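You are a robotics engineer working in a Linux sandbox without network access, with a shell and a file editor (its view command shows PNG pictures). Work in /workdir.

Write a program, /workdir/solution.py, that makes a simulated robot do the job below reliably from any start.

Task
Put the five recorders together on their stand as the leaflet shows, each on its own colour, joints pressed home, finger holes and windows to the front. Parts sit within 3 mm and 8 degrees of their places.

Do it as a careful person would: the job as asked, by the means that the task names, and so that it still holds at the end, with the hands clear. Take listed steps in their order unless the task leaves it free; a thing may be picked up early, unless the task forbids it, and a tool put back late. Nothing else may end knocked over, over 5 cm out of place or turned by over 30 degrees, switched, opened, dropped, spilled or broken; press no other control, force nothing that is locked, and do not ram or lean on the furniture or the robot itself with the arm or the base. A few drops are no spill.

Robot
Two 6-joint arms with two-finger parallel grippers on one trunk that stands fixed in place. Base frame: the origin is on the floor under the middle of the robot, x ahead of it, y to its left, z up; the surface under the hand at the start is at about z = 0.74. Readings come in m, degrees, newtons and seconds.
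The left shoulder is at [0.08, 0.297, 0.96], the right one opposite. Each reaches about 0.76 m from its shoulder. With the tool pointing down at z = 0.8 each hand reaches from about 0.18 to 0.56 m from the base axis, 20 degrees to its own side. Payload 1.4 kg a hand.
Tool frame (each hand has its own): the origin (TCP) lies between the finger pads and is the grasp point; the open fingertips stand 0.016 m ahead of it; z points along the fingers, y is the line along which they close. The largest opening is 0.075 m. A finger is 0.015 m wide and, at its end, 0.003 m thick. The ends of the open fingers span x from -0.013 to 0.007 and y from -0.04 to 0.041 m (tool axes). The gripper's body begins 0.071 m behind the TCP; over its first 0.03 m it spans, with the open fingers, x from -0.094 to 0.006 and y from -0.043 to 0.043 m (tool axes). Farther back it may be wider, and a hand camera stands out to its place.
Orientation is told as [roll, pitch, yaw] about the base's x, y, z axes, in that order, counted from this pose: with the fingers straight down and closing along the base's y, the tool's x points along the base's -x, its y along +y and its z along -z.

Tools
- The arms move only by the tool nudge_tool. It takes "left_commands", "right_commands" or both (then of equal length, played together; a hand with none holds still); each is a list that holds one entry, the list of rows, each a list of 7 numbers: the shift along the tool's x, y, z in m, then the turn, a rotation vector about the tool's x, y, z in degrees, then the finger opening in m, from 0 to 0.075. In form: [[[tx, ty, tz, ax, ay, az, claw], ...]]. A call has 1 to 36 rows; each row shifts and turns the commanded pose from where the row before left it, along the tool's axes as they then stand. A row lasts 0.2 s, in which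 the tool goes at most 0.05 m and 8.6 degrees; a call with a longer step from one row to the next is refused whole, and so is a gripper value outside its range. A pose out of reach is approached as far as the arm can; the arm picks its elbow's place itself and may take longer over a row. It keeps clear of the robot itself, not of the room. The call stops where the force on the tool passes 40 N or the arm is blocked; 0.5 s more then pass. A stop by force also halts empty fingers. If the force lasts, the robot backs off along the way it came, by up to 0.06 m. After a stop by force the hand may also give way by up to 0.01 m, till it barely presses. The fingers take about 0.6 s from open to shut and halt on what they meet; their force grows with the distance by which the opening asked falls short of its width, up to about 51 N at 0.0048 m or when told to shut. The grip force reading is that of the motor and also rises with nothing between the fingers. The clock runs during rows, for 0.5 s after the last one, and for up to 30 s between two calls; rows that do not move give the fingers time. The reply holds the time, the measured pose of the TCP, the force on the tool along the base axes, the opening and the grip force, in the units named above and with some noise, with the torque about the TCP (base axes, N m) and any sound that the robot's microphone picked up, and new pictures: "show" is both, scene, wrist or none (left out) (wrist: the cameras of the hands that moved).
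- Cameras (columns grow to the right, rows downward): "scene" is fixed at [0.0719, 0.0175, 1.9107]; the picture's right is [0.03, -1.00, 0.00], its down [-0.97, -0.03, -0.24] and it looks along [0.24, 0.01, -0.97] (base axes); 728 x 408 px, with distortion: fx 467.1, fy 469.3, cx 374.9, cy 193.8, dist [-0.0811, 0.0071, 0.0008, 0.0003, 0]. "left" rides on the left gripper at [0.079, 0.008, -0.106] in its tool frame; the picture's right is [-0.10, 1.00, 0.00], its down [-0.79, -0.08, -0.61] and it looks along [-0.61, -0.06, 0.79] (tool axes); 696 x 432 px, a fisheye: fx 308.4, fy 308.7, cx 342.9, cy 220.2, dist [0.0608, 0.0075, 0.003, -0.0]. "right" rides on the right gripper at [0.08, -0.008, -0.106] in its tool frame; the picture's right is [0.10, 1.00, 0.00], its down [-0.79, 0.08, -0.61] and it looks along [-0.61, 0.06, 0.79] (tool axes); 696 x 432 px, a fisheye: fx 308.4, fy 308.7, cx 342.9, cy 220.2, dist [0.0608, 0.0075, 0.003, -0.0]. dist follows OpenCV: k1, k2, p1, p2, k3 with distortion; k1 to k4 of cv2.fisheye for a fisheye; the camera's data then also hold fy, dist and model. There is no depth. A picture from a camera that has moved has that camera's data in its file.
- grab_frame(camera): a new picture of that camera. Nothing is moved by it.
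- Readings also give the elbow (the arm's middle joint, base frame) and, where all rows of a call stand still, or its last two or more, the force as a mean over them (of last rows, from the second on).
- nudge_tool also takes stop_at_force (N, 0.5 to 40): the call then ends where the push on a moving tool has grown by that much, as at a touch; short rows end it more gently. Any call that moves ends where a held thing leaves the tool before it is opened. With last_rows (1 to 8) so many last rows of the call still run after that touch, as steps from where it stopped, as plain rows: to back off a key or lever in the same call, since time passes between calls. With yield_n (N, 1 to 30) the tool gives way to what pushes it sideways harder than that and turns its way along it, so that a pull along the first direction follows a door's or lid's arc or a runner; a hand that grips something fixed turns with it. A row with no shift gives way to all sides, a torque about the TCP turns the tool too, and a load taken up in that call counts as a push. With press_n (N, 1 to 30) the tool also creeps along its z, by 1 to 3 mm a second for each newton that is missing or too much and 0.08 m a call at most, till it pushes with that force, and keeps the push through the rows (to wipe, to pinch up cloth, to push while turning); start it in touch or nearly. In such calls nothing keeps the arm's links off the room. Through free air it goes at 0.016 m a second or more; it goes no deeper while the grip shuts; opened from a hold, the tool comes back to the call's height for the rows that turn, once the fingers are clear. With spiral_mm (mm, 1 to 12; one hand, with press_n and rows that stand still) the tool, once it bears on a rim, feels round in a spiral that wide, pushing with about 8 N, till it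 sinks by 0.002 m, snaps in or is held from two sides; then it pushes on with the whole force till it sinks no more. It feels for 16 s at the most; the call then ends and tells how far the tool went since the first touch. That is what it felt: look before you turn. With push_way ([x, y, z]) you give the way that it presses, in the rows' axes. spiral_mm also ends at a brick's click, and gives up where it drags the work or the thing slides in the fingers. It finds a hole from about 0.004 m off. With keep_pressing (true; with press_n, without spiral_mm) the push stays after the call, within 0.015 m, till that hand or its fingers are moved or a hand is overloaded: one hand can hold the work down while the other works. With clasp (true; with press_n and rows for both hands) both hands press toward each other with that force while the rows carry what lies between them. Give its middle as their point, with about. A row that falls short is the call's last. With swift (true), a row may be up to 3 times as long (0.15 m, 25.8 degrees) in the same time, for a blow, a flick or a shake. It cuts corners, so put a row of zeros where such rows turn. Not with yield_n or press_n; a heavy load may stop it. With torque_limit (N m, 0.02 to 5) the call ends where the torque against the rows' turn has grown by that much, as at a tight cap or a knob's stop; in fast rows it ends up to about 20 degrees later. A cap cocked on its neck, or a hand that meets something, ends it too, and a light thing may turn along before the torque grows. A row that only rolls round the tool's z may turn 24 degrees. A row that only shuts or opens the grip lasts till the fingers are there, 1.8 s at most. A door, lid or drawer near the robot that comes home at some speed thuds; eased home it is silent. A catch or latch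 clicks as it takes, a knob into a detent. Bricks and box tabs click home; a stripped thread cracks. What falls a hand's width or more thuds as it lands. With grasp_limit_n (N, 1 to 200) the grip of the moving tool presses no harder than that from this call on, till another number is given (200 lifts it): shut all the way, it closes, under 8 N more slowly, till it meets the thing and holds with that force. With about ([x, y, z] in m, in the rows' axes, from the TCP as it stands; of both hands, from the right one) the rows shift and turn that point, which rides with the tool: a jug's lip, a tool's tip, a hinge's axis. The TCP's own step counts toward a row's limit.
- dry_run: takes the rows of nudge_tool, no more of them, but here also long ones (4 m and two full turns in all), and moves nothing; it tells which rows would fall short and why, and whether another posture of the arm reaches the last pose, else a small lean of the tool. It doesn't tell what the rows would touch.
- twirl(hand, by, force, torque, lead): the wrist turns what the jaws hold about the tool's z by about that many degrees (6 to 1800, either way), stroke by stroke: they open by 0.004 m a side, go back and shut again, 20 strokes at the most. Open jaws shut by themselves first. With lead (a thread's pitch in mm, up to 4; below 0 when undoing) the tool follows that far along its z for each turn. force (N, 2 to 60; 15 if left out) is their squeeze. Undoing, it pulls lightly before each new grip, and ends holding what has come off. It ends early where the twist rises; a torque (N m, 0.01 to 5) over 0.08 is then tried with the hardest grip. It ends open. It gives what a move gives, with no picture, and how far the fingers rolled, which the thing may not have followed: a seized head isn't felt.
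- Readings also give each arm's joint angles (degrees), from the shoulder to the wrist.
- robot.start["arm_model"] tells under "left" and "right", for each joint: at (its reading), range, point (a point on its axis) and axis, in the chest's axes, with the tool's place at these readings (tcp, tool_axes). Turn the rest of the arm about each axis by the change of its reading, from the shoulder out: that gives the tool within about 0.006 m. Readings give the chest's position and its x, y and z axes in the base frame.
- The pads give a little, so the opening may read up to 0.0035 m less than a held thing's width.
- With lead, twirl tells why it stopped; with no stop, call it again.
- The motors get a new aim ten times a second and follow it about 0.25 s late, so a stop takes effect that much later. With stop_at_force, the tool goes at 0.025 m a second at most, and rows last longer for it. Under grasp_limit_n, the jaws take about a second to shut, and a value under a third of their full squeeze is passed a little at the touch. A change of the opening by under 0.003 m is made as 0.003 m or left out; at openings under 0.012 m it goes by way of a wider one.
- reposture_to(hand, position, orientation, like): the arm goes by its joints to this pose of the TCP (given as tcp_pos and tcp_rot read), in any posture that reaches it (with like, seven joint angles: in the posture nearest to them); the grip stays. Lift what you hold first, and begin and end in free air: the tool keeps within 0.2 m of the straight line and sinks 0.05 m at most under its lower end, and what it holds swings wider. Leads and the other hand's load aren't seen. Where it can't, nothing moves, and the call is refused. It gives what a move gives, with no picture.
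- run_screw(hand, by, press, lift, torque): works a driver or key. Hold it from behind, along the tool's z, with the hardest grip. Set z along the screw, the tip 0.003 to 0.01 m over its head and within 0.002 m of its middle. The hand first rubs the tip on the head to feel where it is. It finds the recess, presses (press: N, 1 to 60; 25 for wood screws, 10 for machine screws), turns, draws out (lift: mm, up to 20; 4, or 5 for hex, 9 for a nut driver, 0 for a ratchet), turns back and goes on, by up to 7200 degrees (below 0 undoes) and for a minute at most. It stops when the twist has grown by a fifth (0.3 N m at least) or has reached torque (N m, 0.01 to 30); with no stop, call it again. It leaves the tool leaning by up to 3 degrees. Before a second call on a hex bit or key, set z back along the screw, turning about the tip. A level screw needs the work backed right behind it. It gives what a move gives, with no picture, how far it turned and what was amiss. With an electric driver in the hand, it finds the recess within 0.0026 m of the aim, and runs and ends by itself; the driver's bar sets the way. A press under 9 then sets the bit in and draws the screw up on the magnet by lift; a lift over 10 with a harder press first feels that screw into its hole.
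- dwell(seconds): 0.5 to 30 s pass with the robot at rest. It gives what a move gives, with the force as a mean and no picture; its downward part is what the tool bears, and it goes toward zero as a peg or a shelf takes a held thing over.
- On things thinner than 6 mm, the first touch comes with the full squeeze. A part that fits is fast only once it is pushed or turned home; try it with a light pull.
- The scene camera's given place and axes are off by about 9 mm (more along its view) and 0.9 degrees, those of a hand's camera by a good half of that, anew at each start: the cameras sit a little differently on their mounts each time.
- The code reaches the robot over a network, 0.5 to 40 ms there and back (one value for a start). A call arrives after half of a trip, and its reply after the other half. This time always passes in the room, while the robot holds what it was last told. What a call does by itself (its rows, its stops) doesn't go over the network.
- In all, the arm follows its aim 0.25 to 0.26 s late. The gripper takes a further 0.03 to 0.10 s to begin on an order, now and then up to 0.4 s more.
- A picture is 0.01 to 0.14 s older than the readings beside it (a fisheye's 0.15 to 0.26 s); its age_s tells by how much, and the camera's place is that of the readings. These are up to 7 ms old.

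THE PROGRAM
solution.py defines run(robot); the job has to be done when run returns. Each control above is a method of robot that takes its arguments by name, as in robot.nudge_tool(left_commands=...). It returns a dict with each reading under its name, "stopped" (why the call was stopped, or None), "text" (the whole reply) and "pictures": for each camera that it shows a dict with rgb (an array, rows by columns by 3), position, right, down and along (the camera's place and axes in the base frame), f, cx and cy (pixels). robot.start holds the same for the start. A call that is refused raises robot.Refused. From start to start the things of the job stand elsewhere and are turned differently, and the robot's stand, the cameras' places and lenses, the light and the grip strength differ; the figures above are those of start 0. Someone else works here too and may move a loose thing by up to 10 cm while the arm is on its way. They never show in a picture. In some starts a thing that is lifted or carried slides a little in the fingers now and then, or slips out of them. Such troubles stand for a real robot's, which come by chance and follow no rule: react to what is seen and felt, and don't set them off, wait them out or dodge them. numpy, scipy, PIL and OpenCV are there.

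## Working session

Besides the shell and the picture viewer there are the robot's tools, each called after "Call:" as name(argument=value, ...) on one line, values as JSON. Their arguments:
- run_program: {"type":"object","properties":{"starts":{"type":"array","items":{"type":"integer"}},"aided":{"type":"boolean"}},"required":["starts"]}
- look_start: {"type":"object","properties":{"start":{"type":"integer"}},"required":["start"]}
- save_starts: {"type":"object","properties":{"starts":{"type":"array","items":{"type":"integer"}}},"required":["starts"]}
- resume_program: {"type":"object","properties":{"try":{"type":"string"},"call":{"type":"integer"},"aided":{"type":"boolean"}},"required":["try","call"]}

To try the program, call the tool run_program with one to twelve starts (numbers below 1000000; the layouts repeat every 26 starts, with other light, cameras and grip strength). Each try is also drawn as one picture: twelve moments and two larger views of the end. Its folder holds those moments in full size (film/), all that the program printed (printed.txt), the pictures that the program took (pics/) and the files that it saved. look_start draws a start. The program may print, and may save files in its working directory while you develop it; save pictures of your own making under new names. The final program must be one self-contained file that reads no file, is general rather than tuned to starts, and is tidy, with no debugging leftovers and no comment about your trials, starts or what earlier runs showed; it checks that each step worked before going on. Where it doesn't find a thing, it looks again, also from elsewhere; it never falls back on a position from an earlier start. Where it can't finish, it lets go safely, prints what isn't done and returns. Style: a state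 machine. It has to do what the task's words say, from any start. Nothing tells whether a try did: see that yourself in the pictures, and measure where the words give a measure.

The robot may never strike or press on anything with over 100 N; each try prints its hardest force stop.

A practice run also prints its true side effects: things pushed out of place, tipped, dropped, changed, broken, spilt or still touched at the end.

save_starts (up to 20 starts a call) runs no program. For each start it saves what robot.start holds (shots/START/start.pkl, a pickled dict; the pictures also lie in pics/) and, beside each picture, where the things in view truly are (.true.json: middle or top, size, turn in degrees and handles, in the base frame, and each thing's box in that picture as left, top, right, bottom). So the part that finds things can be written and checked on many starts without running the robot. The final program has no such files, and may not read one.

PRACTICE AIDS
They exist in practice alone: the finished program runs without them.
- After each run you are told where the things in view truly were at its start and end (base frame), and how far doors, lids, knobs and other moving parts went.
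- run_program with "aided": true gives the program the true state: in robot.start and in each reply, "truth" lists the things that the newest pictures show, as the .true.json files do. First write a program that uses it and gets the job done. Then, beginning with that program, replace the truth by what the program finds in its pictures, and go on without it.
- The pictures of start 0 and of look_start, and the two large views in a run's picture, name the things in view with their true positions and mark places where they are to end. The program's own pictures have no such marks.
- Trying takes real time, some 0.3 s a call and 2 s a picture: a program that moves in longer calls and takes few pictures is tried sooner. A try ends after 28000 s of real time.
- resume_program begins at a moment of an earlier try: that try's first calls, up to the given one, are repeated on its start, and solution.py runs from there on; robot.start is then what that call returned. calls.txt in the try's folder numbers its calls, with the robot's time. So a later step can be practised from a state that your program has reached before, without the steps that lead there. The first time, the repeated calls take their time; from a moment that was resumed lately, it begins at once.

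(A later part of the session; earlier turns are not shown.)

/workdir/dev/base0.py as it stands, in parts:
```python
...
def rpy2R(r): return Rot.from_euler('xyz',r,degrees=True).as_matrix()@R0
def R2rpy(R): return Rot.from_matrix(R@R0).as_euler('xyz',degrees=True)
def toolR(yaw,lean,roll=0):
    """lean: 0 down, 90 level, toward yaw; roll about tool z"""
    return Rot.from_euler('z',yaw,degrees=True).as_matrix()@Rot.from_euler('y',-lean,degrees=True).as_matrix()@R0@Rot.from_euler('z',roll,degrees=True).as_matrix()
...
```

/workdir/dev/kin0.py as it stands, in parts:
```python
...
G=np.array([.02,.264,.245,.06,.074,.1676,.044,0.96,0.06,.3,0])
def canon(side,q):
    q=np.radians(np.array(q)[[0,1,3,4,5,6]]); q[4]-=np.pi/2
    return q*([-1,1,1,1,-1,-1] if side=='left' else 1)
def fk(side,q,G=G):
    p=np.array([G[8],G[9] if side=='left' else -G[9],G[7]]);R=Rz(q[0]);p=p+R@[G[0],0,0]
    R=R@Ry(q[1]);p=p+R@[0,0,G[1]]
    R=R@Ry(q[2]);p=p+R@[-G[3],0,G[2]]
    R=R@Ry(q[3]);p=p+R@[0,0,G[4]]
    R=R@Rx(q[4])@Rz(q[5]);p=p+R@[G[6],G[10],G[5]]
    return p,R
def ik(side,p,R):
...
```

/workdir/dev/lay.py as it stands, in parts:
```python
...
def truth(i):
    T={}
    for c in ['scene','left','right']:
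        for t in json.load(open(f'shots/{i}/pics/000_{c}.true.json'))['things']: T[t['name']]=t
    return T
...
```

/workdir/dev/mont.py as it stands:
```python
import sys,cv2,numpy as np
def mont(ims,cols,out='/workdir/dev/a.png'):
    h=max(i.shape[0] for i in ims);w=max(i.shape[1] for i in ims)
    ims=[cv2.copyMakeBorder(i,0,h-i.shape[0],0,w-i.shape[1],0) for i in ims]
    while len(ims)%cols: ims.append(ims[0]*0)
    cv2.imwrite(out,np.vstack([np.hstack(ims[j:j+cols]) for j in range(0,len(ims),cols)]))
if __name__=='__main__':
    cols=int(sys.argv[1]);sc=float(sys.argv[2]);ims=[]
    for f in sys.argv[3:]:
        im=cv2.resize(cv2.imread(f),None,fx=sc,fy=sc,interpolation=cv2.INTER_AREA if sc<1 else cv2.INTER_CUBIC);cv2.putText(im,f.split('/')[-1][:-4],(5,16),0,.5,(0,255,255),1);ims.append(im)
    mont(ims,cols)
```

Call:
run_program(starts=[0], aided=true)

```text
start 0: the program ran to its end; ended at 108 s after 147 calls; force stops 0; side effects: none; picture: runs/005_start0/film.png
truly, at the start (base frame, m): red recorder foot middle [0.559, 0.145, 0.765], turned -79.0 degrees; cream recorder foot middle [0.329, -0.451, 0.773], turned 69.0 degrees; brown recorder foot middle [0.582, -0.168, 0.773], turned 125.0 degrees; blue recorder foot middle [0.235, 0.277, 0.773], turned 35.0 degrees; green recorder foot middle [0.248, -0.316, 0.765], turned -128.0 degrees; red recorder body middle [0.376, -0.283, 0.817], turned -46.0 degrees; red recorder head middle [0.258, 0.206, 0.753], turned 20.0 degrees; cream recorder body middle [0.419, -0.218, 0.835], turned -83.0 degrees; cream recorder head middle [0.46, 0.338, 0.755], turned 111.0 degrees; brown recorder body middle [0.487, -0.329, 0.835], turned -38.0 degrees; brown recorder head middle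 [0.317, 0.098, 0.755], turned 82.0 degrees; blue recorder body middle [0.453, -0.274, 0.835], turned -68.0 degrees; blue recorder head middle [0.504, 0.53, 0.755], turned 74.0 degrees; green recorder body middle [0.411, -0.339, 0.817], turned -30.0 degrees; green recorder head middle [0.309, 0.391, 0.753], turned -79.0 degrees; drying board middle [0.423, -0.292, 0.762], turned -58.0 degrees
truly, at the end (base frame, m): red recorder foot middle [0.559, 0.145, 0.765], turned -79.0 degrees; cream recorder foot middle [0.329, -0.451, 0.773], turned 69.0 degrees; brown recorder foot middle [0.582, -0.168, 0.773], turned 125.0 degrees; blue recorder foot middle [0.235, 0.277, 0.773], turned 35.0 degrees; green recorder foot middle [0.248, -0.316, 0.765], turned -128.0 degrees; red recorder body middle [0.376, -0.283, 0.817], turned -46.0 degrees; red recorder head middle [0.258, 0.206, 0.753], turned 20.0 degrees; cream recorder body middle [0.419, -0.218, 0.835], turned -83.0 degrees; cream recorder head middle [0.46, 0.338, 0.755], turned 111.0 degrees; brown recorder body middle [0.487, -0.329, 0.835], turned -38.0 degrees; brown recorder head middle [0.317, 0.098, 0.755], turned 82.0 degrees; blue recorder body middle [0.453, -0.274, 0.835], turned -68.0 degrees; blue recorder head middle [0.504, 0.53, 0.755], turned 74.0 degrees; green recorder body middle [0.411, -0.339, 0.817], turned -30.0 degrees; green recorder head middle [0.309, 0.391, 0.753], turned -79.0 degrees; drying board middle [0.423, -0.292, 0.762], turned -58.0 degrees
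  0.2 -19.3   0.  128.5  20.2  90.7  -5.5] w 0.075 None t 97.5
left go [0.4001 0.3031 1.0001] err mm [ 1.5  2.  -1.4] deg [ 1.2 -0.6 -0.3] F [-0.2, 0.2, 0.8] q [ 1.000e-01 -1.930e+01  0.000e+00  1.285e+02  2.020e+01  9.070e+01
 -5.100e+00] w 0.075 None t 98.2
left go [0.4    0.3025 1.0001] err mm [ 1.6  1.6 -1.3] deg [ 1.3 -0.5 -0.3] F [-0.3, 0.7, -0.2] q [  0.2 -19.3   0.  128.5  20.2  90.7  -4.3] w 0.075 None t 98.9
left go [0.4    0.3018 1.    ] err mm [ 1.6  1.8 -1.2] deg [ 1.3 -0.6 -0.3] F [0.1, -0.2, -0.5] q [  0.2 -19.3   0.  128.5  20.2  90.7  -3.5] w 0.075 None t 99.7
left go [0.4    0.3012 1.    ] err mm [ 1.7  1.5 -1.2] deg [ 1.2 -0.6 -0.4] F [0.2, -0.2, 0.2] q [  0.2 -19.3   0.  128.5  20.2  90.7  -2.7] w 0.075 None t 100.4
left go [0.4    0.3006 1.    ] err mm [ 1.6  1.7 -1.2] deg [ 1.3 -0.6 -0.4] F [-0.3, -0.8, -0.1] q [ 1.000e-01 -1.930e+01  0.000e+00  1.285e+02  2.020e+01  9.070e+01
 -1.900e+00] w 0.075 None t 101.1
left go [0.4 0.3 1. ] err mm [ 1.6  1.9 -1.5] deg [ 1.3 -0.6 -0.4] F [0.2, 0.4, -0.2] q [  0.2 -19.3   0.  128.5  20.2  90.7  -1.2] w 0.075 None t 101.8
left go [0.4    0.2994 1.    ] err mm [ 1.5  2.  -1.4] deg [ 1.3 -0.6 -0.3] F [0.3, 2.0, -0.9] q [  0.2 -19.3   0.  128.5  20.2  90.7  -0.3] w 0.075 None t 102.6
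left go [0.4    0.2988 1.    ] err mm [ 1.5  2.7 -1.4] deg [ 1.4 -0.6 -0.4] F [-0.1, -0.5, -1.0] q [  0.  -19.3   0.  128.5  20.2  90.6   0.3] w 0.075 None t 103.3
left go [0.4    0.2982 1.    ] err mm [ 1.7  2.1 -1.4] deg [ 1.1 -0.6 -0.2] F [-0.4, 0.1, -1.3] q [ 1.000e-01 -1.930e+01  0.000e+00  1.285e+02  2.020e+01  9.070e+01
  1.500e+00] w 0.075 None t 104.0
left go [0.4    0.2975 1.0001] err mm [ 1.8  2.7 -1.5] deg [ 1.4 -0.6 -0.4] F [1.5, 0.5, -0.1] q [  0.  -19.3   0.  128.5  20.2  90.6   2. ] w 0.075 None t 104.8
left go [0.4    0.2982 1.    ] err mm [ 1.8  2.  -1.4] deg [ 0.7 -0.6  0.2] F [-0.1, 0.4, -0.7] q [  0.  -19.3   0.  128.5  20.2  90.6   2. ] w 0.075 None t 105.5
left go [0.4    0.2988 1.    ] err mm [ 1.7  0.4 -1.4] deg [ 0.2 -0.6  0.5] F [0.0, 0.2, -1.0] q [  0.2 -19.3   0.  128.5  20.2  90.7   1.9] w 0.075 None t 106.2
left go [0.4    0.2994 1.    ] err mm [ 1.6  0.6 -1.1] deg [-0.3 -0.6  0.9] F [-0.4, -0.5, -1.6] q [ 1.000e-01 -1.930e+01  0.000e+00  1.285e+02  2.020e+01  9.070e+01
  1.700e+00] w 0.075 None t 107.0
left go [0.4 0.3 1. ] err mm [ 1.5  0.5 -1.5] deg [-0.2 -0.6  1. ] F [-0.8, 0.3, 0.5] q [ 1.000e-01 -1.930e+01  0.000e+00  1.285e+02  2.020e+01  9.070e+01
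  9.000e-01] w 0.075 None t 107.7
```

```bash
cd /workdir; sed -i 's/^G=np.array.*/G=np.array([.02,.264,.245,.06,.0737,.1665,.0439,0.96,0.06,.3,0])/' dev/kin0.py; head -2 runs/005_start0/printed.txt | cut -c1-900; python3 - <<'E'
import sys; sys.path.insert(0,'dev')
from base0 import *; from kin0 import *
np.set_printoptions(suppress=True,linewidth=220,precision=2)
out=pickle.load(open('runs/005_start0/log.pkl','rb'))
E=np.array([np.degrees(ik('left',np.array(r['left_tcp_pos']),rpy2R(r['left_tcp_rot']))-q) for j,q,r in out])
Q=np.array([np.degrees(canon('left',r['left_joint angles'])-q) for j,q,r in out])
for j in range(6):
    print(j,Q[j*24:j*24+24,j]); print('   others',Q[j*24+23])
print(np.abs(E-Q).max(0))
E
```

```text
{'stopped': None, 'text': 'every row is in reach', 'every row is in reach': '', 'truth': [{'name': 'red recorder foot', 'centre': [0.559, 0.145, 0.765], 'size': [0.027, 0.027, 0.051], 'yaw': -79.0, 'tilt': 0, 'foot_top_z': [0.74, 0.791]}, {'name': 'cream recorder foot', 'centre': [0.329, -0.451, 0.773], 'size': [0.031, 0.031, 0.066], 'yaw': 69.0, 'tilt': 0, 'foot_top_z': [0.74, 0.806]}, {'name': 'brown recorder foot', 'centre': [0.582, -0.168, 0.773], 'size': [0.031, 0.031, 0.066], 'yaw': 125.0, 'tilt': 0, 'foot_top_z': [0.74, 0.806]}, {'name': 'blue recorder foot', 'centre': [0.235, 0.277, 0.773], 'size': [0.031, 0.031, 0.066], 'yaw': 35.0, 'tilt': 0, 'foot_top_z': [0.74, 0.806]}, {'name': 'green recorder foot', 'centre': [0.248, -0.316, 0.765], 'size': [0.027, 0.027, 0.051], 'yaw': -128.0, 'tilt': 0, 'foot_top_z': [0.74, 0.791]}, {'name': 'red recorder body', 'centre': [0.376, -0.283, 
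{'stopped': None, 'text': 'left hand would fall short: row 1 (row 1: joint 4 at its end (1 is at the shoulder); short by 0.392 m and 0.0 degrees; no clear posture reaches the last pose from here)', 'left hand would fall short': 'row 1 (row 1: joint 4 at its end (1 is at the shoulder); short by 0.392 m and 0.0 degrees; no clear posture reaches the last pose from here)', 'truth': [{'name': 'red recorder foot', 'centre': [0.559, 0.145, 0.765], 'size': [0.027, 0.027, 0.051], 'yaw': -79.0, 'tilt': 0, 'foot_top_z': [0.74, 0.791]}, {'name': 'cream recorder foot', 'centre': [0.329, -0.451, 0.773], 'size': [0.031, 0.031, 0.066], 'yaw': 69.0, 'tilt': 0, 'foot_top_z': [0.74, 0.806]}, {'name': 'brown recorder foot', 'centre': [0.582, -0.168, 0.773], 'size': [0.031, 0.031, 0.066], 'yaw': 125.0, 'tilt': 0, 'foot_top_z': [0.74, 0.806]}, {'name': 'blue recorder foot', 'centre': [0.235, 0.277, 0.773], 's
0 [-0.2 -0.4 -0.3 -0.4 -0.3 -0.2 -0.1 -0.4 -0.1  0.1  0.2  0.4  0.5  0.3  0.4  0.6  0.4  0.6  0.4  0.4  0.2 -0.1 -0.1 -0.4]
   others [-0.4   1.53 -1.09  1.26 -0.4  -0.5 ]
1 [ 1.23  0.93  0.73  0.43  0.13 -0.17 -0.47 -0.77 -0.47 -0.17  0.13  0.43  0.73  1.03  1.23  1.53  1.53  1.33  1.63  1.43  1.13  0.83  0.53  0.23]
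   others [-0.1   0.23 -0.59  0.86 -0.4  -0.5 ]
2 [-0.59 -0.59 -0.79 -0.59 -0.89 -0.39 -0.49 -0.69 -0.39 -0.09  0.21  0.51  0.81  1.11  1.41  1.71  1.81  1.81  1.61  1.91  1.61  1.31  1.01  0.71]
   others [-0.1   0.23  0.71  0.76 -0.4  -0.5 ]
3 [-0.04 -0.84 -1.64 -1.94 -2.24 -2.14 -1.94 -2.24 -1.44 -0.64  0.16  0.86  1.26  0.96  0.86  0.96  1.16  1.46  1.26  1.46  0.66 -0.14 -0.94 -1.74]
   others [-0.2   0.23  0.71 -1.74 -0.4  -0.5 ]
4 [-1.1 -1.3 -1.3 -1.4 -1.3 -1.4 -1.3 -1.2 -0.   0.7  0.7  0.7  1.   0.9  0.9  0.8  0.7  0.8  0.6  0.6 -0.2 -0.9 -1.2 -1.4]
   others [-0.2   0.23  0.71 -1.54 -1.4  -0.5 ]
5 [-0.8 -1.  -1.  -1.  -1.1 -1.  -1.  -0.8 -0.   0.7  1.1  1.1  1.1  1.1  1.1  1.2  1.1  1.3  0.9  1.2  0.4 -0.3 -0.9 -0.9]
   others [-0.1   0.23  0.71 -1.54 -0.7  -0.9 ]
[0.12 0.1  0.12 0.13 0.18 0.11]
```

```bash
cd /workdir; python3 - <<'E'
import sys,re; sys.path.insert(0,'dev')
from base0 import *; from kin0 import *
np.set_printoptions(suppress=True,linewidth=220,precision=2)
T=[([.31,.39,.86],0,0),([.31,.39,.80],0,0),([.31,.39,.80],-79,0),([.317,.098,.88],-10,0),([.317,.098,.80],-10,0),([.317,.098,.80],-98,0),([.40,.06,.87],-30,20),([.55,.0,1.0],-20,30),([.40,.30,1.0],0,30),([.44,.338,.81],0,0),([.30,-.30,.93],0,30),([.32,-.30,.93],0,55),([.30,-.44,.93],-20,20),([.32,-.45,.84],-20,20)]
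Ls=[l for l in open('runs/004_start0/printed.txt') if ' go ' in l][3:]
pq=0
for (p,y,l),s in zip(T,Ls):
    side=s.split()[0];q=canon(side,[float(x) for x in re.search(r'q \[(.*?)\]',s).group(1).split()])
    qc=ik(side,np.array(p),toolR(y,l));print(np.degrees(q-qc),np.degrees(qc-pq).round());pq=qc
E
```

```text
[-0.63 -1.   -0.46  1.86  0.5  -1.73] [ 17.  14. 117.  49.  -0.  17.]
[-0.53 -0.53 -0.59  2.33  0.5  -1.13] [  0.   8.   6. -14.   0.   0.]
[ 0.41  1.76 -1.08  1.72  0.6  -2.39] [-7. -8. 11. -3.  0. 72.]
[ 0.12 -1.58  0.99 -1.51  1.    2.62] [ -45.   10.  -36.   26.    0. -114.]
[ 0.02 -1.31 -0.8   2.71  1.    0.82] [  0.   8.   8. -16.   0.   0.]
[ 0.37  1.87 -0.94  1.67  0.8  -2.43] [-9. -3.  4. -2.  0. 79.]
[-0.38  1.83  1.13  1.26  1.15  2.4 ] [  9.  -3. -14.  -3.  -2. -59.]
[-0.75   nan   nan   nan  1.89  2.32] [ 3. nan nan nan -4. -6.]
[ 2.6  -1.21  4.39 -0.28  0.2   3.1 ] [32. nan nan nan  6. 11.]
[ 1.88 -1.91  7.51 -5.4   0.1   2.88] [  5.  45. -19.   4.   0.   5.]
[-0.3   1.01 -1.18  3.46 -1.3  -1.6 ] [ -5. -67.  51. -14.   0.  -5.]
[-0.2   0.4  -1.23  3.03 -0.6  -0.4 ] [  0. -18.  20. -28.   0.   0.]
[ 0.37 -0.92  1.68 -2.89 -1.    1.13] [-31.  36. -36.  35.  -4. -10.]
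[ 0.03 -1.13 -0.4   2.42 -0.82  0.41] [  0.  13.   9. -22.   0.   0.]/workdir/dev/kin0.py:21: RuntimeWarning: invalid value encountered in arccos
  a=G[1];b=np.hypot(G[2],G[3]);e=np.arccos((r*r+z*z-a*a-b*b)/(2*a*b))
```

```bash
cd /workdir
cat > dev/base1.py <<'E'
class Arm:
    def __init__(s,robot,side,log):
        s.r=robot;s.side=side;s.log=log;s.take(robot.start);s.qc=canon(side,robot.start['arm_model'][side]['at']);s.grip=.075
    def take(s,rep):
        s.rep=rep;s.q=canon(s.side,rep[s.side+'_joint angles']);s.p,s.R=fk(s.side,s.q);s.F=np.array(rep[s.side+'_force']);s.w=rep[s.side+'_grip_width']
    def send(s,qs,grip=None,**kw):
        if grip is not None: s.grip=grip
        p,R=fk(s.side,s.qc);rows=[]
        for q in qs:
            p2,R2=fk(s.side,q);rows.append([*map(float,R.T@(p2-p)),*map(float,Rot.from_matrix(R.T@R2).as_rotvec(degrees=True)),s.grip]);p,R=p2,R2
        rep=s.r.nudge_tool(**{s.side+'_commands':[rows]},**kw)
        q0=s.q;s.qc=np.array(qs[-1]);s.take(rep)
        s.log.append(dict(kind='move',side=s.side,qs=np.array(qs),q0=q0,q=s.q,rep=rep))
        if rep['stopped']: print('STOPPED',rep['stopped'])
        return rep
    def goq(s,q,still=1,**kw):
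        d=q-s.qc
        for n in range(2,35):
            t=np.arange(n+1)/n;t=.5-.5*np.cos(np.pi*t);qs=s.qc+t[:,None]*d;P=[fk(s.side,x) for x in qs]
            if all(np.linalg.norm(a[0]-b[0])<.04 and Rot.from_matrix(a[1].T@b[1]).magnitude()<.14 for a,b in zip(P,P[1:])): break
        return s.send(list(qs[1:])+[q]*still,**kw)
    def go(s,p,R,**kw):
        q=ik(s.side,np.array(p),R);assert okq(q),(p,np.degrees(q))
        return s.goq(q,**kw)
    def shot(s,tag=''):
        rep=s.r.grab_frame(camera=s.side); s.log.append(dict(kind='shot',side=s.side,q=s.q,qc=s.qc,w=s.w,pic=rep['pictures'][s.side],truth=rep.get('truth'),tag=tag)); return rep
LO=np.radians([-148,-88,16,-88,-88,-118]);HI=np.radians([148,118,175,88,88,118])
def okq(q,m=3): return bool(np.all(q>LO+np.radians(m)) and np.all(q<HI-np.radians(m)))
np.set_printoptions(suppress=True,linewidth=220,precision=3)
np.seterr(all='ignore')
E
cat dev/base0.py dev/kin0.py dev/base1.py > solution.py; cat > dev/exp3.py <<'E'
def run(robot):
    log=[];rng=np.random.default_rng(1)
    L=Arm(robot,'left',log);R=Arm(robot,'right',log)
    R.go([.25,-.55,1.05],toolR(-50,30));L.go([.25,.55,1.05],toolR(50,30))
    for A,sg in((L,1),(R,-1)):
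        home=A.qc.copy();n=0
        while n<45:
            p=np.array([rng.uniform(.25,.58),sg*rng.uniform(-.1,.5),rng.uniform(.87,1.12)])
            az=np.degrees(np.arctan2(-p[1],.7-p[0]))+rng.uniform(-30,30);lean=rng.uniform(0,70)
            q=ik(A.side,p,toolR(az,lean,rng.uniform(-25,25)))
            if not okq(q): continue
            ok=True
            for t in np.linspace(0,1,15):
                pp,RR=fk(A.side,A.qc+t*(q-A.qc))
                for x in (pp,pp+RR@[.1,0,-.106]):
                    if x[2]<(.98 if x[1]<-.1 and x[0]>.27 else .865): ok=False
            if not ok: continue
            A.goq(q,still=2);A.shot();n+=1
        A.go([.33,sg*.15,1.08],toolR(-sg*30,45));A.goq(home)
    t=time.time()
    p,Rr=fk('left',L.qc)
    rep=robot.reposture_to(hand='left',position=list(map(float,p)),orientation=list(map(float,R2rpy(Rr))));print(np.degrees(L.q-L.qc));print(log[-1]['rep']['clock'],rep['text'][:300],time.time()-t);L.take(rep);print(np.degrees(L.q-L.qc))
    pickle.dump(log,open('log.pkl','wb'))
E
cat dev/exp3.py >> solution.py
```

```text
(no output)
```

Call:
run_program(starts=[0,2], aided=true)

```text
start 0: the program ran to its end; ended at 331 s after 187 calls; force stops 0; side effects: none; picture: runs/006_start0/film.png
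truly, at the start (base frame, m): red recorder foot middle [0.559, 0.145, 0.765], turned -79.0 degrees; cream recorder foot middle [0.329, -0.451, 0.773], turned 69.0 degrees; brown recorder foot middle [0.582, -0.168, 0.773], turned 125.0 degrees; blue recorder foot middle [0.235, 0.277, 0.773], turned 35.0 degrees; green recorder foot middle [0.248, -0.316, 0.765], turned -128.0 degrees; red recorder body middle [0.376, -0.283, 0.817], turned -46.0 degrees; red recorder head middle [0.258, 0.206, 0.753], turned 20.0 degrees; cream recorder body middle [0.419, -0.218, 0.835], turned -83.0 degrees; cream recorder head middle [0.46, 0.338, 0.755], turned 111.0 degrees; brown recorder body middle [0.487, -0.329, 0.835], turned -38.0 degrees; brown recorder head middle [0.317, 0.098, 0.755], turned 82.0 degrees; blue recorder body middle [0.453, -0.274, 0.835], turned -68.0 degrees; blue recorder head middle [0.504, 0.53, 0.755], turned 74.0 degrees; green recorder body middle [0.411, -0.339, 0.817], turned -30.0 degrees; green recorder head middle [0.309, 0.391, 0.753], turned -79.0 degrees; drying board middle [0.423, -0.292, 0.762], turned -58.0 degrees
truly, at the end (base frame, m): red recorder foot middle [0.559, 0.145, 0.765], turned -79.0 degrees; cream recorder foot middle [0.329, -0.451, 0.773], turned 69.0 degrees; brown recorder foot middle [0.582, -0.168, 0.773], turned 125.0 degrees; blue recorder foot middle [0.235, 0.277, 0.773], turned 35.0 degrees; green recorder foot middle [0.248, -0.316, 0.765], turned -128.0 degrees; red recorder body middle [0.376, -0.283, 0.817], turned -46.0 degrees; red recorder head middle [0.258, 0.206, 0.753], turned 20.0 degrees; cream recorder body middle [0.419, -0.218, 0.835], turned -83.0 degrees; cream recorder head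 middle [0.46, 0.338, 0.755], turned 111.0 degrees; brown recorder body middle [0.487, -0.329, 0.835], turned -38.0 degrees; brown recorder head middle [0.317, 0.098, 0.755], turned 82.0 degrees; blue recorder body middle [0.453, -0.274, 0.835], turned -68.0 degrees; blue recorder head middle [0.504, 0.53, 0.755], turned 74.0 degrees; green recorder body middle [0.411, -0.339, 0.817], turned -30.0 degrees; green recorder head middle [0.309, 0.391, 0.753], turned -79.0 degrees; drying board middle [0.423, -0.292, 0.762], turned -58.0 degrees
[-0.53  -0.527  0.787 -1.    -0.314 -0.098]
330.1 clock: 330.8
left_tcp_pos: [0.2518, 0.5497, 1.0499]
left_tcp_rot: [0.3, -30.8, 49.6]
left_force: [-0.3, -3.2, -2.5]
left_ft_torque: [0.05, -0.02, 0.02]
left_grip_width: 0.075
left_grasp_force: 0.0
left_joint angles: [-52.8, -7.8, 0.0, 98.4, 58.6, 88.7, -2.7]
left_elbow: [0.0499, 0.2872, 1.222]
right 0.4987215995788574
[-0.43  -0.527  0.687 -1.    -0.314 -0.098]

start 2: the program ran to its end; ended at 330 s after 187 calls; force stops 0; side effects: none; picture: runs/006_start2/film.png
truly, at the start (base frame, m): red recorder foot middle [0.378, 0.267, 0.765], turned 65.0 degrees; cream recorder foot middle [0.406, -0.1, 0.773], turned 129.0 degrees; brown recorder foot middle [0.341, -0.223, 0.773], turned -65.0 degrees; blue recorder foot middle [0.421, 0.514, 0.773], turned 52.0 degrees; green recorder foot middle [0.358, -0.328, 0.765], turned 58.0 degrees; red recorder body middle [0.558, -0.319, 0.817], turned -86.0 degrees; red recorder head middle [0.41, 0.374, 0.753], turned 153.0 degrees; cream recorder body middle [0.632, -0.297, 0.835], turned -123.0 degrees; cream recorder head middle [0.509, 0.269, 0.755], turned 145.0 degrees; brown recorder body middle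 [0.614, -0.425, 0.835], turned -78.0 degrees; brown recorder head middle [0.343, 0.045, 0.755], turned 149.0 degrees; blue recorder body middle [0.623, -0.361, 0.835], turned -108.0 degrees; blue recorder head middle [0.33, 0.251, 0.755], turned 83.0 degrees; green recorder body middle [0.549, -0.384, 0.817], turned -70.0 degrees; green recorder head middle [0.375, 0.148, 0.753], turned -156.0 degrees; recorder stand middle [0.5, 0.0, 0.773], turned -90.0 degrees
truly, at the end (base frame, m): red recorder foot middle [0.378, 0.267, 0.765], turned 65.0 degrees; cream recorder foot middle [0.406, -0.1, 0.773], turned 129.0 degrees; brown recorder foot middle [0.341, -0.223, 0.773], turned -65.0 degrees; blue recorder foot middle [0.421, 0.514, 0.773], turned 52.0 degrees; green recorder foot middle [0.358, -0.328, 0.765], turned 58.0 degrees; red recorder body middle [0.558, -0.319, 0.817], turned -86.0 degrees; red recorder head middle [0.41, 0.374, 0.753], turned 153.0 degrees; cream recorder body middle [0.632, -0.297, 0.835], turned -123.0 degrees; cream recorder head middle [0.509, 0.269, 0.755], turned 145.0 degrees; brown recorder body middle [0.614, -0.425, 0.835], turned -78.0 degrees; brown recorder head middle [0.343, 0.045, 0.755], turned 149.0 degrees; blue recorder body middle [0.623, -0.361, 0.835], turned -108.0 degrees; blue recorder head middle [0.33, 0.251, 0.755], turned 83.0 degrees; green recorder body middle [0.549, -0.384, 0.817], turned -70.0 degrees; green recorder head middle [0.375, 0.148, 0.753], turned -156.0 degrees
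[-0.83  -0.427  0.787 -1.1   -1.014 -1.098]
329.5 clock: 330.2
left_tcp_pos: [0.251, 0.5507, 1.0491]
left_tcp_rot: [0.3, -30.6, 50.6]
left_force: [-1.1, -4.7, -5.3]
left_ft_torque: [0.06, -0.03, 0.08]
left_grip_width: 0.075
left_grasp_force: 0.1
left_joint angles: [-52.9, -7.6, 0.0, 98.5, 58.6, 89.2, -1.9]
left_elbow: [0.0509, 0.2879, 1.2221]
right 0.4962165355682373
[-0.33  -0.327  0.787 -1.    -0.814 -0.898]
```

```bash
cd /workdir; ls -l --time-style=full-iso runs/006_start*/log.pkl runs/006_start*/solution.py; python3 dev/mont.py 4 0.6 $(ls runs/006_start2/pics/*.png | grep -v 000_ | awk 'NR%7==0'); python3 - <<'E'
import pickle,numpy as np
np.set_printoptions(suppress=True,linewidth=220,precision=2)
for st in (0,2):
  log=pickle.load(open(f'runs/006_start{st}/log.pkl','rb'))
  for side in('left','right'):
    M=[l for l in log if l['kind']=='move' and l['side']==side]
    e=np.degrees([l['q']-l['qs'][-1] for l in M]);d=np.degrees([l['q']-l['q0'] for l in M])
    print(st,side)
    for sg in(1,-1): print('  ',np.array([e[sg*d[:,j]>2,j].mean() for j in range(6)]),np.array([e[sg*d[:,j]>2,j].std() for j in range(6)]))
E
```

```text
-rw-r--r-- 1 agent agent 81954251 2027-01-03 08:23:48.513301843 +0000 runs/006_start0/log.pkl
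-rw-r--r-- 1 agent agent     6152 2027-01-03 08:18:55.172864774 +0000 runs/006_start0/solution.py
-rw-r--r-- 1 agent agent 81951985 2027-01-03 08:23:41.229301577 +0000 runs/006_start2/log.pkl
-rw-r--r-- 1 agent agent     6152 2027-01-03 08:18:51.107613346 +0000 runs/006_start2/solution.py
0 left
   [-0.51 -1.11 -1.31 -1.14 -1.02 -1.  ] [0.22 0.3  0.31 0.29 0.19 0.27]
   [0.47 1.6  0.93 1.5  0.99 1.01] [0.16 0.34 0.47 0.24 0.18 0.2 ]
0 right
   [-0.38 -1.17 -0.87 -1.09 -0.92 -0.8 ] [0.15 0.39 0.24 0.53 0.13 0.14]
   [0.44 1.04 1.17 1.08 0.98 0.87] [0.14 0.5  0.77 0.19 0.17 0.19]
2 left
   [-0.54 -0.88 -1.22 -1.29 -1.01 -1.03] [0.17 0.34 0.22 0.31 0.13 0.25]
   [0.49 1.52 0.89 1.41 0.88 0.92] [0.16 0.33 0.49 0.28 0.17 0.26]
2 right
   [-0.43 -1.25 -0.88 -1.14 -0.97 -0.75] [0.11 0.36 0.31 0.46 0.14 0.22]
   [0.55 1.32 1.27 1.04 0.99 0.8 ] [0.16 0.49 0.76 0.32 0.13 0.19]
```

View /workdir/dev/a.png

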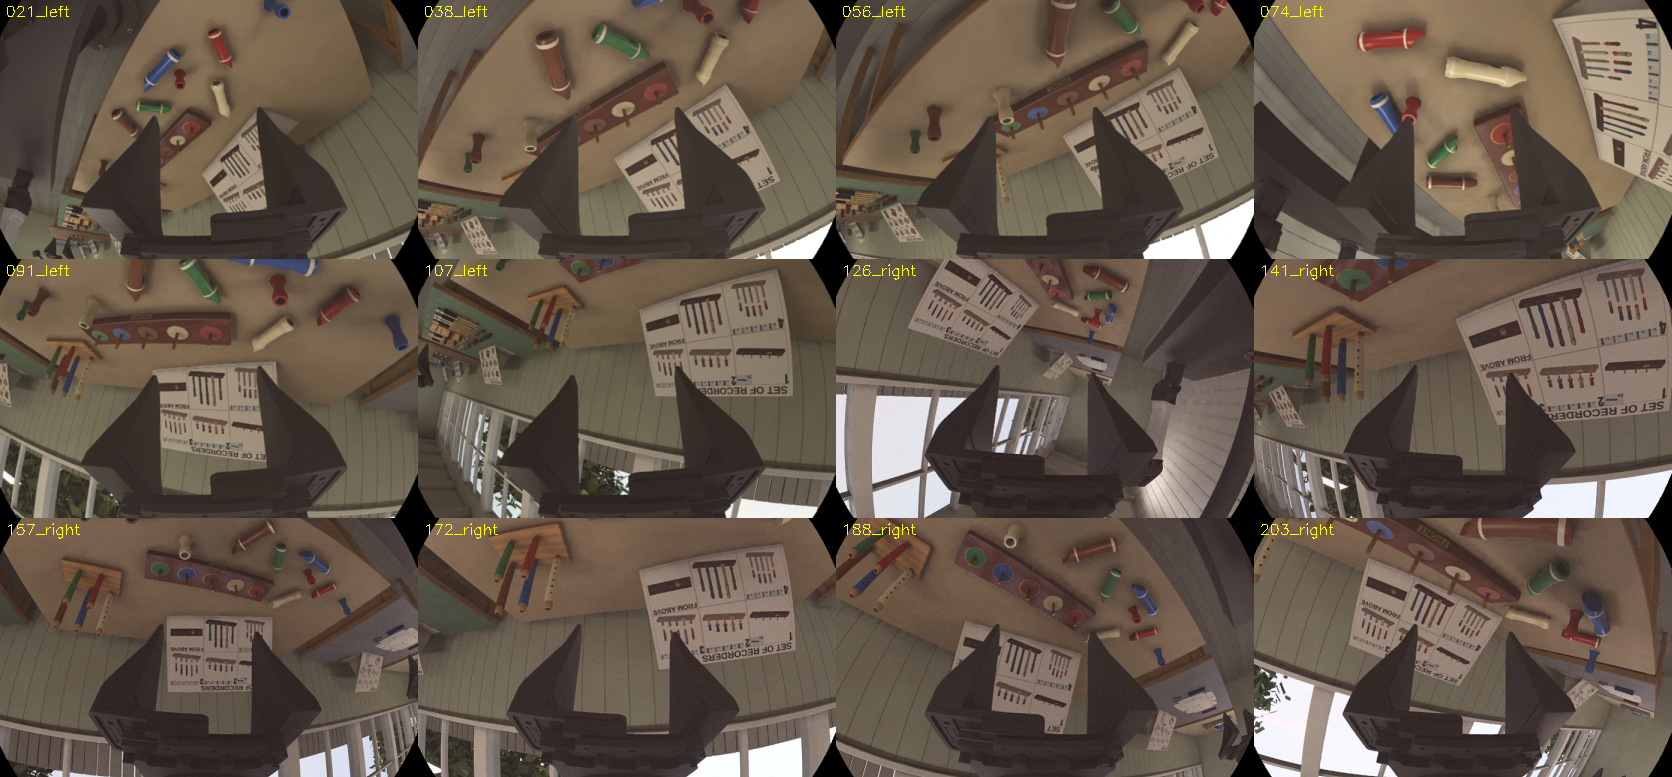

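```bash
cd /workdir; cat > dev/sfm.py <<'E'
import sys; sys.path.insert(0,'/workdir/dev')
from base0 import *; from kin0 import *
import scipy.sparse as sp
np.set_printoptions(suppress=True,linewidth=220,precision=2)
K0=np.array([308.4,308.7,342.9,220.2,.0608,.0075,.003])
def proj(X,K=K0):
    r=np.hypot(X[...,0],X[...,1])+1e-12;t=np.arctan2(r,X[...,2]);t2=t*t
    s=t*(1+t2*(K[4]+t2*(K[5]+t2*K[6])))/r
    return np.stack([K[0]*s*X[...,0]+K[2],K[1]*s*X[...,1]+K[3]],-1)
def rays(uv,K=K0):
    x=(uv[...,0]-K[2])/K[0];y=(uv[...,1]-K[3])/K[1];d=np.hypot(x,y)+1e-12;t=d.copy()
    for _ in range(12): t2=t*t;t=d/(1+t2*(K[4]+t2*(K[5]+t2*K[6])))
    s=np.sin(t)/d;return np.stack([x*s,y*s,np.cos(t)],-1)
def campose(p): return p['position'],np.array([p['right'],p['down'],p['along']]).T
def tracks(S):
    sift=cv2.SIFT_create(1500,contrastThreshold=.015)
    masks={}
    for side in('left','right'):
        g=np.array([cv2.cvtColor(s['pic']['rgb'],cv2.COLOR_RGB2GRAY) for s in S if s['side']==side])
        masks[side]=cv2.erode((np.percentile(g,80,axis=0)>85).astype(np.uint8),np.ones((11,11)))
    F=[]
    for s in S:
        k,d=sift.detectAndCompute(cv2.cvtColor(s['pic']['rgb'],cv2.COLOR_RGB2GRAY),masks[s['side']])
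        d=np.sqrt(d/d.sum(1,keepdims=True));F.append((np.array([x.pt for x in k])-.25,d))
    C=[campose(s['pic']) for s in S];par={}
    def find(a):
        while par.setdefault(a,a)!=a: par[a]=par[par[a]];a=par[a]
        return a
    for i in range(len(S)):
        dist=[np.linalg.norm(C[i][0]-c[0])+.25*np.arccos(np.clip(C[i][1][:,2]@c[1][:,2],-1,1)) for c in C]
        for j in np.argsort(dist)[1:14]:
            sim=F[i][1]@F[j][1].T;b=sim.argmax(1);ss=np.sort(sim,1)
            ok=(np.sqrt(2-2*np.minimum(ss[:,-1],1))<.72*np.sqrt(2-2*ss[:,-2]))&(sim.argmax(0)[b]==np.arange(len(b)))
            a=np.nonzero(ok)[0];b=b[ok]
            if len(a)<20: continue
            ra,rb=rays(F[i][0][a]),rays(F[j][0][b])
            E,m=cv2.findEssentialMat(ra[:,:2]/ra[:,2:],rb[:,:2]/rb[:,2:],np.eye(3),cv2.RANSAC,.999,.004)
            if m is None or m.sum()<18: continue
            for x,y in zip(a[m[:,0]>0],b[m[:,0]>0]): par[find((i,x))]=find((j,y))
    T={}
    for k in list(par): T.setdefault(find(k),[]).append(k)
    T=[t for t in T.values() if len(t)>=3 and len({i for i,_ in t})==len(t)]
    ci=np.array([i for t in T for i,_ in t]);pi=np.array([n for n,t in enumerate(T) for _ in t]);uv=np.array([F[i][0][k] for t in T for i,k in t])
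    return ci,pi,uv
def ba(poses,th,sig,ci,pi,uv,hand,X=None,it=25,nK=0,verb=False):
    """poses(th)->P(n,3),R(n,3,3); last 2*nK of th are intrinsics deltas"""
    P,R=poses(th);n=pi.max()+1
    if X is None:
        d=np.einsum('nij,nj->ni',R[ci],rays(uv));A=np.eye(3)-d[:,:,None]*d[:,None,:]+1e-3*np.eye(3)
        H=np.zeros((n,3,3));b=np.zeros((n,3));np.add.at(H,pi,A);np.add.at(b,pi,np.einsum('nij,nj->ni',A,P[ci]+d*.7));X=np.linalg.solve(H,b[...,None])[...,0]
    def pr(Y,th):
        out=np.zeros((len(Y),2))
        for h in(0,1):
            K=K0.copy()
            if nK: K[:nK]+=th[len(th)-2*nK+h*nK:][:nK]
            m=hand[ci]==h;out[m]=proj(Y[m],K)
        return out
    for k in range(it):
        P,R=poses(th);Y=np.einsum('nji,nj->ni',R[ci],X[pi]-P[ci]);u0=pr(Y,th);r=u0-uv
        sc=max(.6,30*.6**k);e=np.linalg.norm(r,axis=1);w=np.sqrt(1/(1+(e/sc)**2))/.4
        JY=np.stack([(pr(Y+1e-6*v,th)-u0)/1e-6 for v in np.eye(3)],-1)*w[:,None,None];r=r*w[:,None]
        JX=JY@R[ci].transpose(0,2,1);Jr=np.cross(JX,(X[pi]-P[ci])[:,None,:]);Jc=np.concatenate([-JX,Jr],2)
        D=np.zeros((len(P)*6+2*nK,len(th)));JK=[]
        for a in range(len(th)):
            t=th.copy();t[a]+=1e-6
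            if a>=len(th)-2*nK: JK.append(((pr(Y,t)-u0)*w[:,None]).ravel()/1e-6);D[a-len(th),a]=1;continue
            P2,R2=poses(t);M=R2@R.transpose(0,2,1);D[:len(P)*6,a]=np.c_[P2-P,M[:,2,1],M[:,0,2],M[:,1,0]].ravel()/1e-6
        m=len(ci);Jc=sp.bsr_matrix((Jc,ci,np.arange(m+1)),shape=(2*m,6*len(P))).tocsr()
        if nK: Jc=sp.hstack([Jc,sp.csr_matrix(np.array(JK).T)]).tocsr()
        Jp=sp.bsr_matrix((JX,pi,np.arange(m+1)),shape=(2*m,3*n)).tocsr()
        H=np.zeros((n,3,3));np.add.at(H,pi,JX.transpose(0,2,1)@JX);Hi=sp.bsr_matrix((np.linalg.inv(H+np.eye(3)*30),np.arange(n),np.arange(n+1))).tocsr()
        W=Jc.T@Jp;gp=Jp.T@r.ravel();A=(Jc.T@Jc-W@Hi@W.T).toarray();g=Jc.T@r.ravel()-W@(Hi@gp)
        A=D.T@A@D+np.diag(1/sig**2);dt=-np.linalg.solve(A,D.T@g+th/sig**2)
        X=X-(Hi@(gp+W.T@(D@dt))).reshape(-1,3);th=th+dt
        if verb: print(k,np.median(e))
    return th,X,e,np.sqrt(np.diag(np.linalg.inv(A)))
if __name__=='__main__':
    for d in sys.argv[1:]:
        log=pickle.load(open(d+'/log.pkl','rb'));S=[]
        for i,l in enumerate(log):
            if l['kind']=='shot': l['dq']=log[i-1]['q']-log[i-1]['q0'];S.append(l)
        t=tracks(S);print(len(t[0]),t[1].max(),np.bincount(t[0]))
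        for s in S: s['pic']={k:v for k,v in s['pic'].items() if k!='rgb'}
        pickle.dump((S,t),open(d+'/tr.pkl','wb'))
E
time python3 dev/sfm.py runs/006_start0 runs/006_start2
cat > dev/cal1.py <<'E'
from sfm import *
def rot(ax,a):
    c,s=np.cos(a),np.sin(a);R=np.zeros(np.shape(a)+(3,3));i,j=(ax+1)%3,(ax+2)%3
    R[...,ax,ax]=1;R[...,i,i]=c;R[...,j,j]=c;R[...,i,j]=-s;R[...,j,i]=s;return R
def fkv(sg,q,full=False):
    p=np.array([.06,0,.96])+np.outer(sg,[0,.3,0]);R=rot(2,q[:,0]);O=[p];A=[R[:,:,2]];p=p+R@[G[0],0,0]
    O.append(p);A.append(R[:,:,1]);R=R@rot(1,q[:,1]);p=p+R@[0,0,G[1]]
    O.append(p);A.append(R[:,:,1]);R=R@rot(1,q[:,2]);p=p+R@[-G[3],0,G[2]]
    O.append(p);A.append(R[:,:,1]);R=R@rot(1,q[:,3]);p=p+R@[0,0,G[4]]
    O.append(p);A.append(R[:,:,0]);R=R@rot(0,q[:,4]);O.append(p);A.append(R[:,:,2]);R=R@rot(2,q[:,5]);p=p+R@[G[6],0,G[5]]
    return (p,R,np.array(O),np.array(A)) if full else (p,R)
def gravity(sg,q):
    p,R,O,A=fkv(sg,q,True)
    M=[(1,1.47,(O[1]+O[2])/2),(2,.98,(O[2]+O[3])/2),(3,.47,O[3]*.3+O[4]*.7),(4,.40,O[4]+R[:,:,2]*.02),(5,.7,O[4]+R[:,:,2]*.075)]
    return np.stack([sum(m*np.einsum('ni,ni->n',A[j],np.cross(c-O[j],[0,0,-9.81])) for k,m,c in M if k>=j) for j in range(6)],1)
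def load(d):
    S,(ci,pi,uv)=pickle.load(open(d+'/tr.pkl','rb'))
    hand=np.array([s['side']=='right' for s in S])*1;sg=1-2*hand;q=np.array([s['q'] for s in S]);p,R=fkv(sg,q)
    C=[campose(s['pic']) for s in S];CP=np.array([c[0] for c in C]);CR=Rot.from_matrix([c[1] for c in C]).as_matrix()
    mp=np.array([np.einsum('nji,nj->ni',R,CP-p)[hand==h].mean(0) for h in(0,1)]);mR=np.array([Rot.from_matrix((R.transpose(0,2,1)@CR)[hand==h]).mean().as_matrix() for h in(0,1)])
    R=CR@mR[hand].transpose(0,2,1);p=CP-np.einsum('nij,nj->ni',R,mp[hand]);q2=np.array([ik(s['side'],a,b) for s,a,b in zip(S,p,R)])
    return S,ci,pi,uv,hand,sg,q2,mp,mR
if __name__=='__main__':
  for d in sys.argv[1:]:
    S,ci,pi,uv,hand,sg,q,mp,mR=load(d);tau=gravity(sg,q);dq=np.sign([s['dq'] for s in S]);print(mp*1e3)
    def poses(th,res=None):
        T=th[:72].reshape(2,6,6)[hand];qq=q+T[:,0]+T[:,1]*tau+T[:,2]*np.tanh(tau/.05)+T[:,3]*dq
        if len(th)>100: qq=qq+th[72:72+q.size].reshape(-1,6)
        p,R=fkv(sg,qq);B=Rot.from_rotvec(T[:,5,3:]).as_matrix();o=np.array([.06,0,.96])+np.outer(sg,[0,.3,0])
        p=o+np.einsum('nij,nj->ni',B,p-o)+T[:,5,:3];R=B@R
        return p+np.einsum('nij,nj->ni',R,mp[hand]+T[:,4,:3]),R@Rot.from_rotvec(T[:,4,3:]).as_matrix()@mR[hand]
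    X=None;th=np.zeros(82)
    for use in([1,0,0,0,1,0],[1,1,0,0,1,0],[1,1,1,1,1,0],[1,1,1,1,1,1]):
        s=np.array([[.05]*6,[.02]*6,[.02]*6,[.02]*6,[.01]*3+[.01]*3,[.003]*3+[.005]*3])*(np.array(use)[:,None]+1e-5)
        sig=np.r_[s.ravel(),s.ravel(),[5,5,5,5,.02]*2]
        th,X,e,sd=ba(poses,th,sig,ci,pi,uv,hand,X,nK=5,it=14);print(use,np.median(e))
    for h in(0,1): print((th[:72].reshape(2,6,6)[h]*np.array([[57.3]*6]*4+[[1e3]*3+[57.3]*3]*2)))
    th,X,e,sd=ba(poses,np.r_[th[:72],np.zeros(q.size),th[72:]],np.r_[sig[:72],np.full(q.size,.01),sig[72:]],ci,pi,uv,hand,X,nK=5,it=12);print('free',np.median(e),th[-10:])
    res=np.degrees(th[72:-10].reshape(-1,6));print(res.std(0),np.degrees(sd[72:-10].reshape(-1,6).mean(0)))
    pickle.dump((th,X,poses(th)),open(d+'/ba.pkl','wb'))
E
cd dev; time python3 cal1.py ../runs/006_start0 ../runs/006_start2
```

```text
23333 3497 [163 313 219 303 330 369 282 257 323 279 265 151 235 309 191 304 173 338 280 185 256 181 146 393 123 254 243 148 402 260 156 176 340 203 248 392 306 165 197 184 208 342 321 255 347 202 288 192 279 289 324 144 372 332
 369 267 341 336 347 278 159 357 238 331 265 266 204 208 336 278 352 103 286 271 155 232 216 280 356 326 240 150  77 218 309 195 282 166 353 249]
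25478 3482 [228 269 171 360 358 429 189 168 343 295 342 208 337 321 309 301 120 418 254 201 352 244 167 454 148 296 325  87 325 267 188 380 390 302 348 398 337 231 260 299 222 389 334 315 362 194 239 242 291 294 304 283 354 271
 405 314 336 302 294 241 174 384 273 385 309 297 173 213 349 282 302  86 325 238 193 193 236 188 374 308 279 201  85 219 360 255 377 394 310 311]
[[  78.43    7.79 -106.51]
 [  79.33   -7.94 -107.07]]
[1, 0, 0, 0, 1, 0] 0.8359796029053765
[1, 1, 0, 0, 1, 0] 0.7679056856968179
[1, 1, 1, 1, 1, 0] 0.4381353696580961
[1, 1, 1, 1, 1, 1] 0.43156202974495617
[[ 1.01  0.02  0.87 -0.11  1.12 -2.15]
 [ 0.    0.04  0.    0.38  0.59  0.  ]
 [ 0.    0.    0.14 -0.02  0.03  0.  ]
 [-0.15 -0.07 -0.01 -0.06 -0.16 -0.14]
 [ 5.69  1.39 -5.14 -0.14 -0.11 -0.09]
 [-0.07  0.99 -0.73  0.05  0.07  0.01]]
[[ 0.54  0.46  0.35 -1.66 -0.47 -2.52]
 [ 0.    0.05  0.03  0.16  0.33  0.  ]
 [ 0.    0.05  0.06  0.05  0.07  0.  ]
 [-0.17 -0.05 -0.03 -0.1  -0.11 -0.13]
 [-6.2   0.66  1.06 -0.07  0.23 -0.1 ]
 [ 0.02 -0.98  0.77  0.02 -0.08  0.01]]
free 0.2769529050417546 [ 0.18 -0.12 -1.1  -0.03 -0.    0.13 -0.36 -1.13 -0.22 -0.  ]
[0.08 0.09 0.16 0.16 0.1  0.09] [0.15 0.19 0.22 0.21 0.18 0.17]
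[[  78.37    7.8  -106.53]
 [  79.32   -7.96 -106.95]]
[1, 0, 0, 0, 1, 0] 0.8441881382441722
[1, 1, 0, 0, 1, 0] 0.8113608056147825
[1, 1, 1, 1, 1, 0] 0.471271734204447
[1, 1, 1, 1, 1, 1] 0.4506786727820814
[[-0.96  0.34  0.44 -0.48  0.29  3.4 ]
 [-0.    0.04 -0.01  0.26  0.52 -0.  ]
 [-0.    0.06  0.07 -0.03  0.03 -0.  ]
 [-0.15 -0.07 -0.02 -0.07 -0.15 -0.15]
 [-2.69 -1.2   6.71  0.64  0.01  0.14]
 [ 0.   -1.49 -0.12 -0.16  0.22 -0.01]]
[[-0.25  0.82  0.06  2.31  3.46 -0.01]
 [-0.    0.04  0.03  0.35  0.51 -0.  ]
 [-0.    0.13  0.01  0.32  0.12 -0.  ]
 [-0.19 -0.07  0.01 -0.05 -0.12 -0.12]
 [ 5.09 -1.81 -3.86 -0.17 -0.76  0.01]
 [ 0.1   1.34  0.22  0.17 -0.23 -0.  ]]
free 0.26455872698676886 [ 0.11 -0.27 -0.96 -0.22 -0.    0.12 -0.48 -0.96 -0.38 -0.  ]
[0.13 0.18 0.31 0.19 0.09 0.11] [0.15 0.19 0.22 0.21 0.18 0.17]
real	0m41.634s
user	1m13.707s
sys	0m1.984s

real	0m21.016s
user	0m34.749s
sys	0m0.471s
```

```bash
cd /workdir
cd dev; cat > view1.py <<'E'
from cal1 import *; from mont import mont
K=K0+[.1,-.3,-1.0,-.2,0,0,0]
def rect(rgb,P,R,o,u,v,w,h,res):
    a,b=np.meshgrid((np.arange(int(w/res))+.5)*res-w/2,(np.arange(int(h/res))+.5)*res-h/2)
    X=np.array(o)+a[...,None]*np.array(u)+b[...,None]*np.array(v);uv=proj((X-P)@R,K).astype(np.float32)
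    return cv2.remap(rgb,uv[...,0],uv[...,1],cv2.INTER_CUBIC)
def grid(im,res,step=.01):
    h,w=im.shape[:2];o=im.copy()
    for k in range(-40,41):
        c=(255,255,0) if k==0 else (0,255,255) if k%5==0 else (255,255,255)
        x=int(round(w/2+k*step/res));y=int(round(h/2+k*step/res));cv2.line(o,(x,0),(x,h),c);cv2.line(o,(0,y),(w,y),c)
    return cv2.addWeighted(o,.3,im,.7,0)
if __name__=='__main__':
    d='../runs/006_start2';S=[l for l in pickle.load(open(d+'/log.pkl','rb')) if l['kind']=='shot'];th,X,(P,R)=pickle.load(open(d+'/ba.pkl','rb'))
    c=np.array([.5,0,.76]);uv=proj(np.einsum('nji,nj->ni',R,c-P),K);ok=[i for i in np.argsort(np.linalg.norm(P-c,axis=1)) if 30<uv[i,1]<200 and 150<uv[i,0]<550][:24]
    for z in np.arange(.755,.768,.001):
        A=np.array([rect(S[i]['pic']['rgb'],P[i],R[i],[.5,0,z],[0,-1,0],[-1,0,0],.36,.06,.001) for i in ok]).astype(float);A=A/A.sum(-1,keepdims=True).clip(1);A-=np.median(A,(1,2),keepdims=True)
        print(round(z,3),np.abs(A-np.median(A,0)).mean().round(5),end=' | ')
    z=.762
    A=np.array([rect(S[i]['pic']['rgb'],P[i],R[i],[.5,0,z],[0,-1,0],[-1,0,0],.42,.12,.00025) for i in ok]);ims=[grid(np.clip(np.median(A,0)*1.8,0,255).astype(np.uint8),.00025)]
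    A=np.array([rect(S[i]['pic']['rgb'],P[i],R[i],[.5,0,.78],[0,-1,0],[0,0,-1],.42,.08,.00025) for i in ok]);ims+=[grid(np.clip(np.median(A,0)*1.8,0,255).astype(np.uint8),.00025)]
    cv2.imwrite('a.png',np.vstack(ims)[...,::-1])
    m=(X[:,2]>.78)&(X[:,2]<1.15)&(X[:,0]>.6)&(X[:,0]<1.0)&(abs(X[:,1])<.3);print(np.percentile(X[m],[1,10,50,90,99],axis=0))
E
python3 view1.py
```

```text
0.755 0.0284 | 0.756 0.0274 | 0.757 0.02644 | 0.758 0.02554 | 0.759 0.02484 | 0.76 0.02451 | 0.761 0.02448 | 0.762 0.02455 | 0.763 0.02465 | 0.764 0.02478 | 0.765 0.02488 | 0.766 0.025 | 0.767 0.02511 | 0.768 0.02521 | [[ 0.67 -0.1   0.78]
 [ 0.7  -0.04  0.81]
 [ 0.79  0.12  0.9 ]
 [ 0.83  0.25  0.98]
 [ 0.87  0.3   1.  ]]
```

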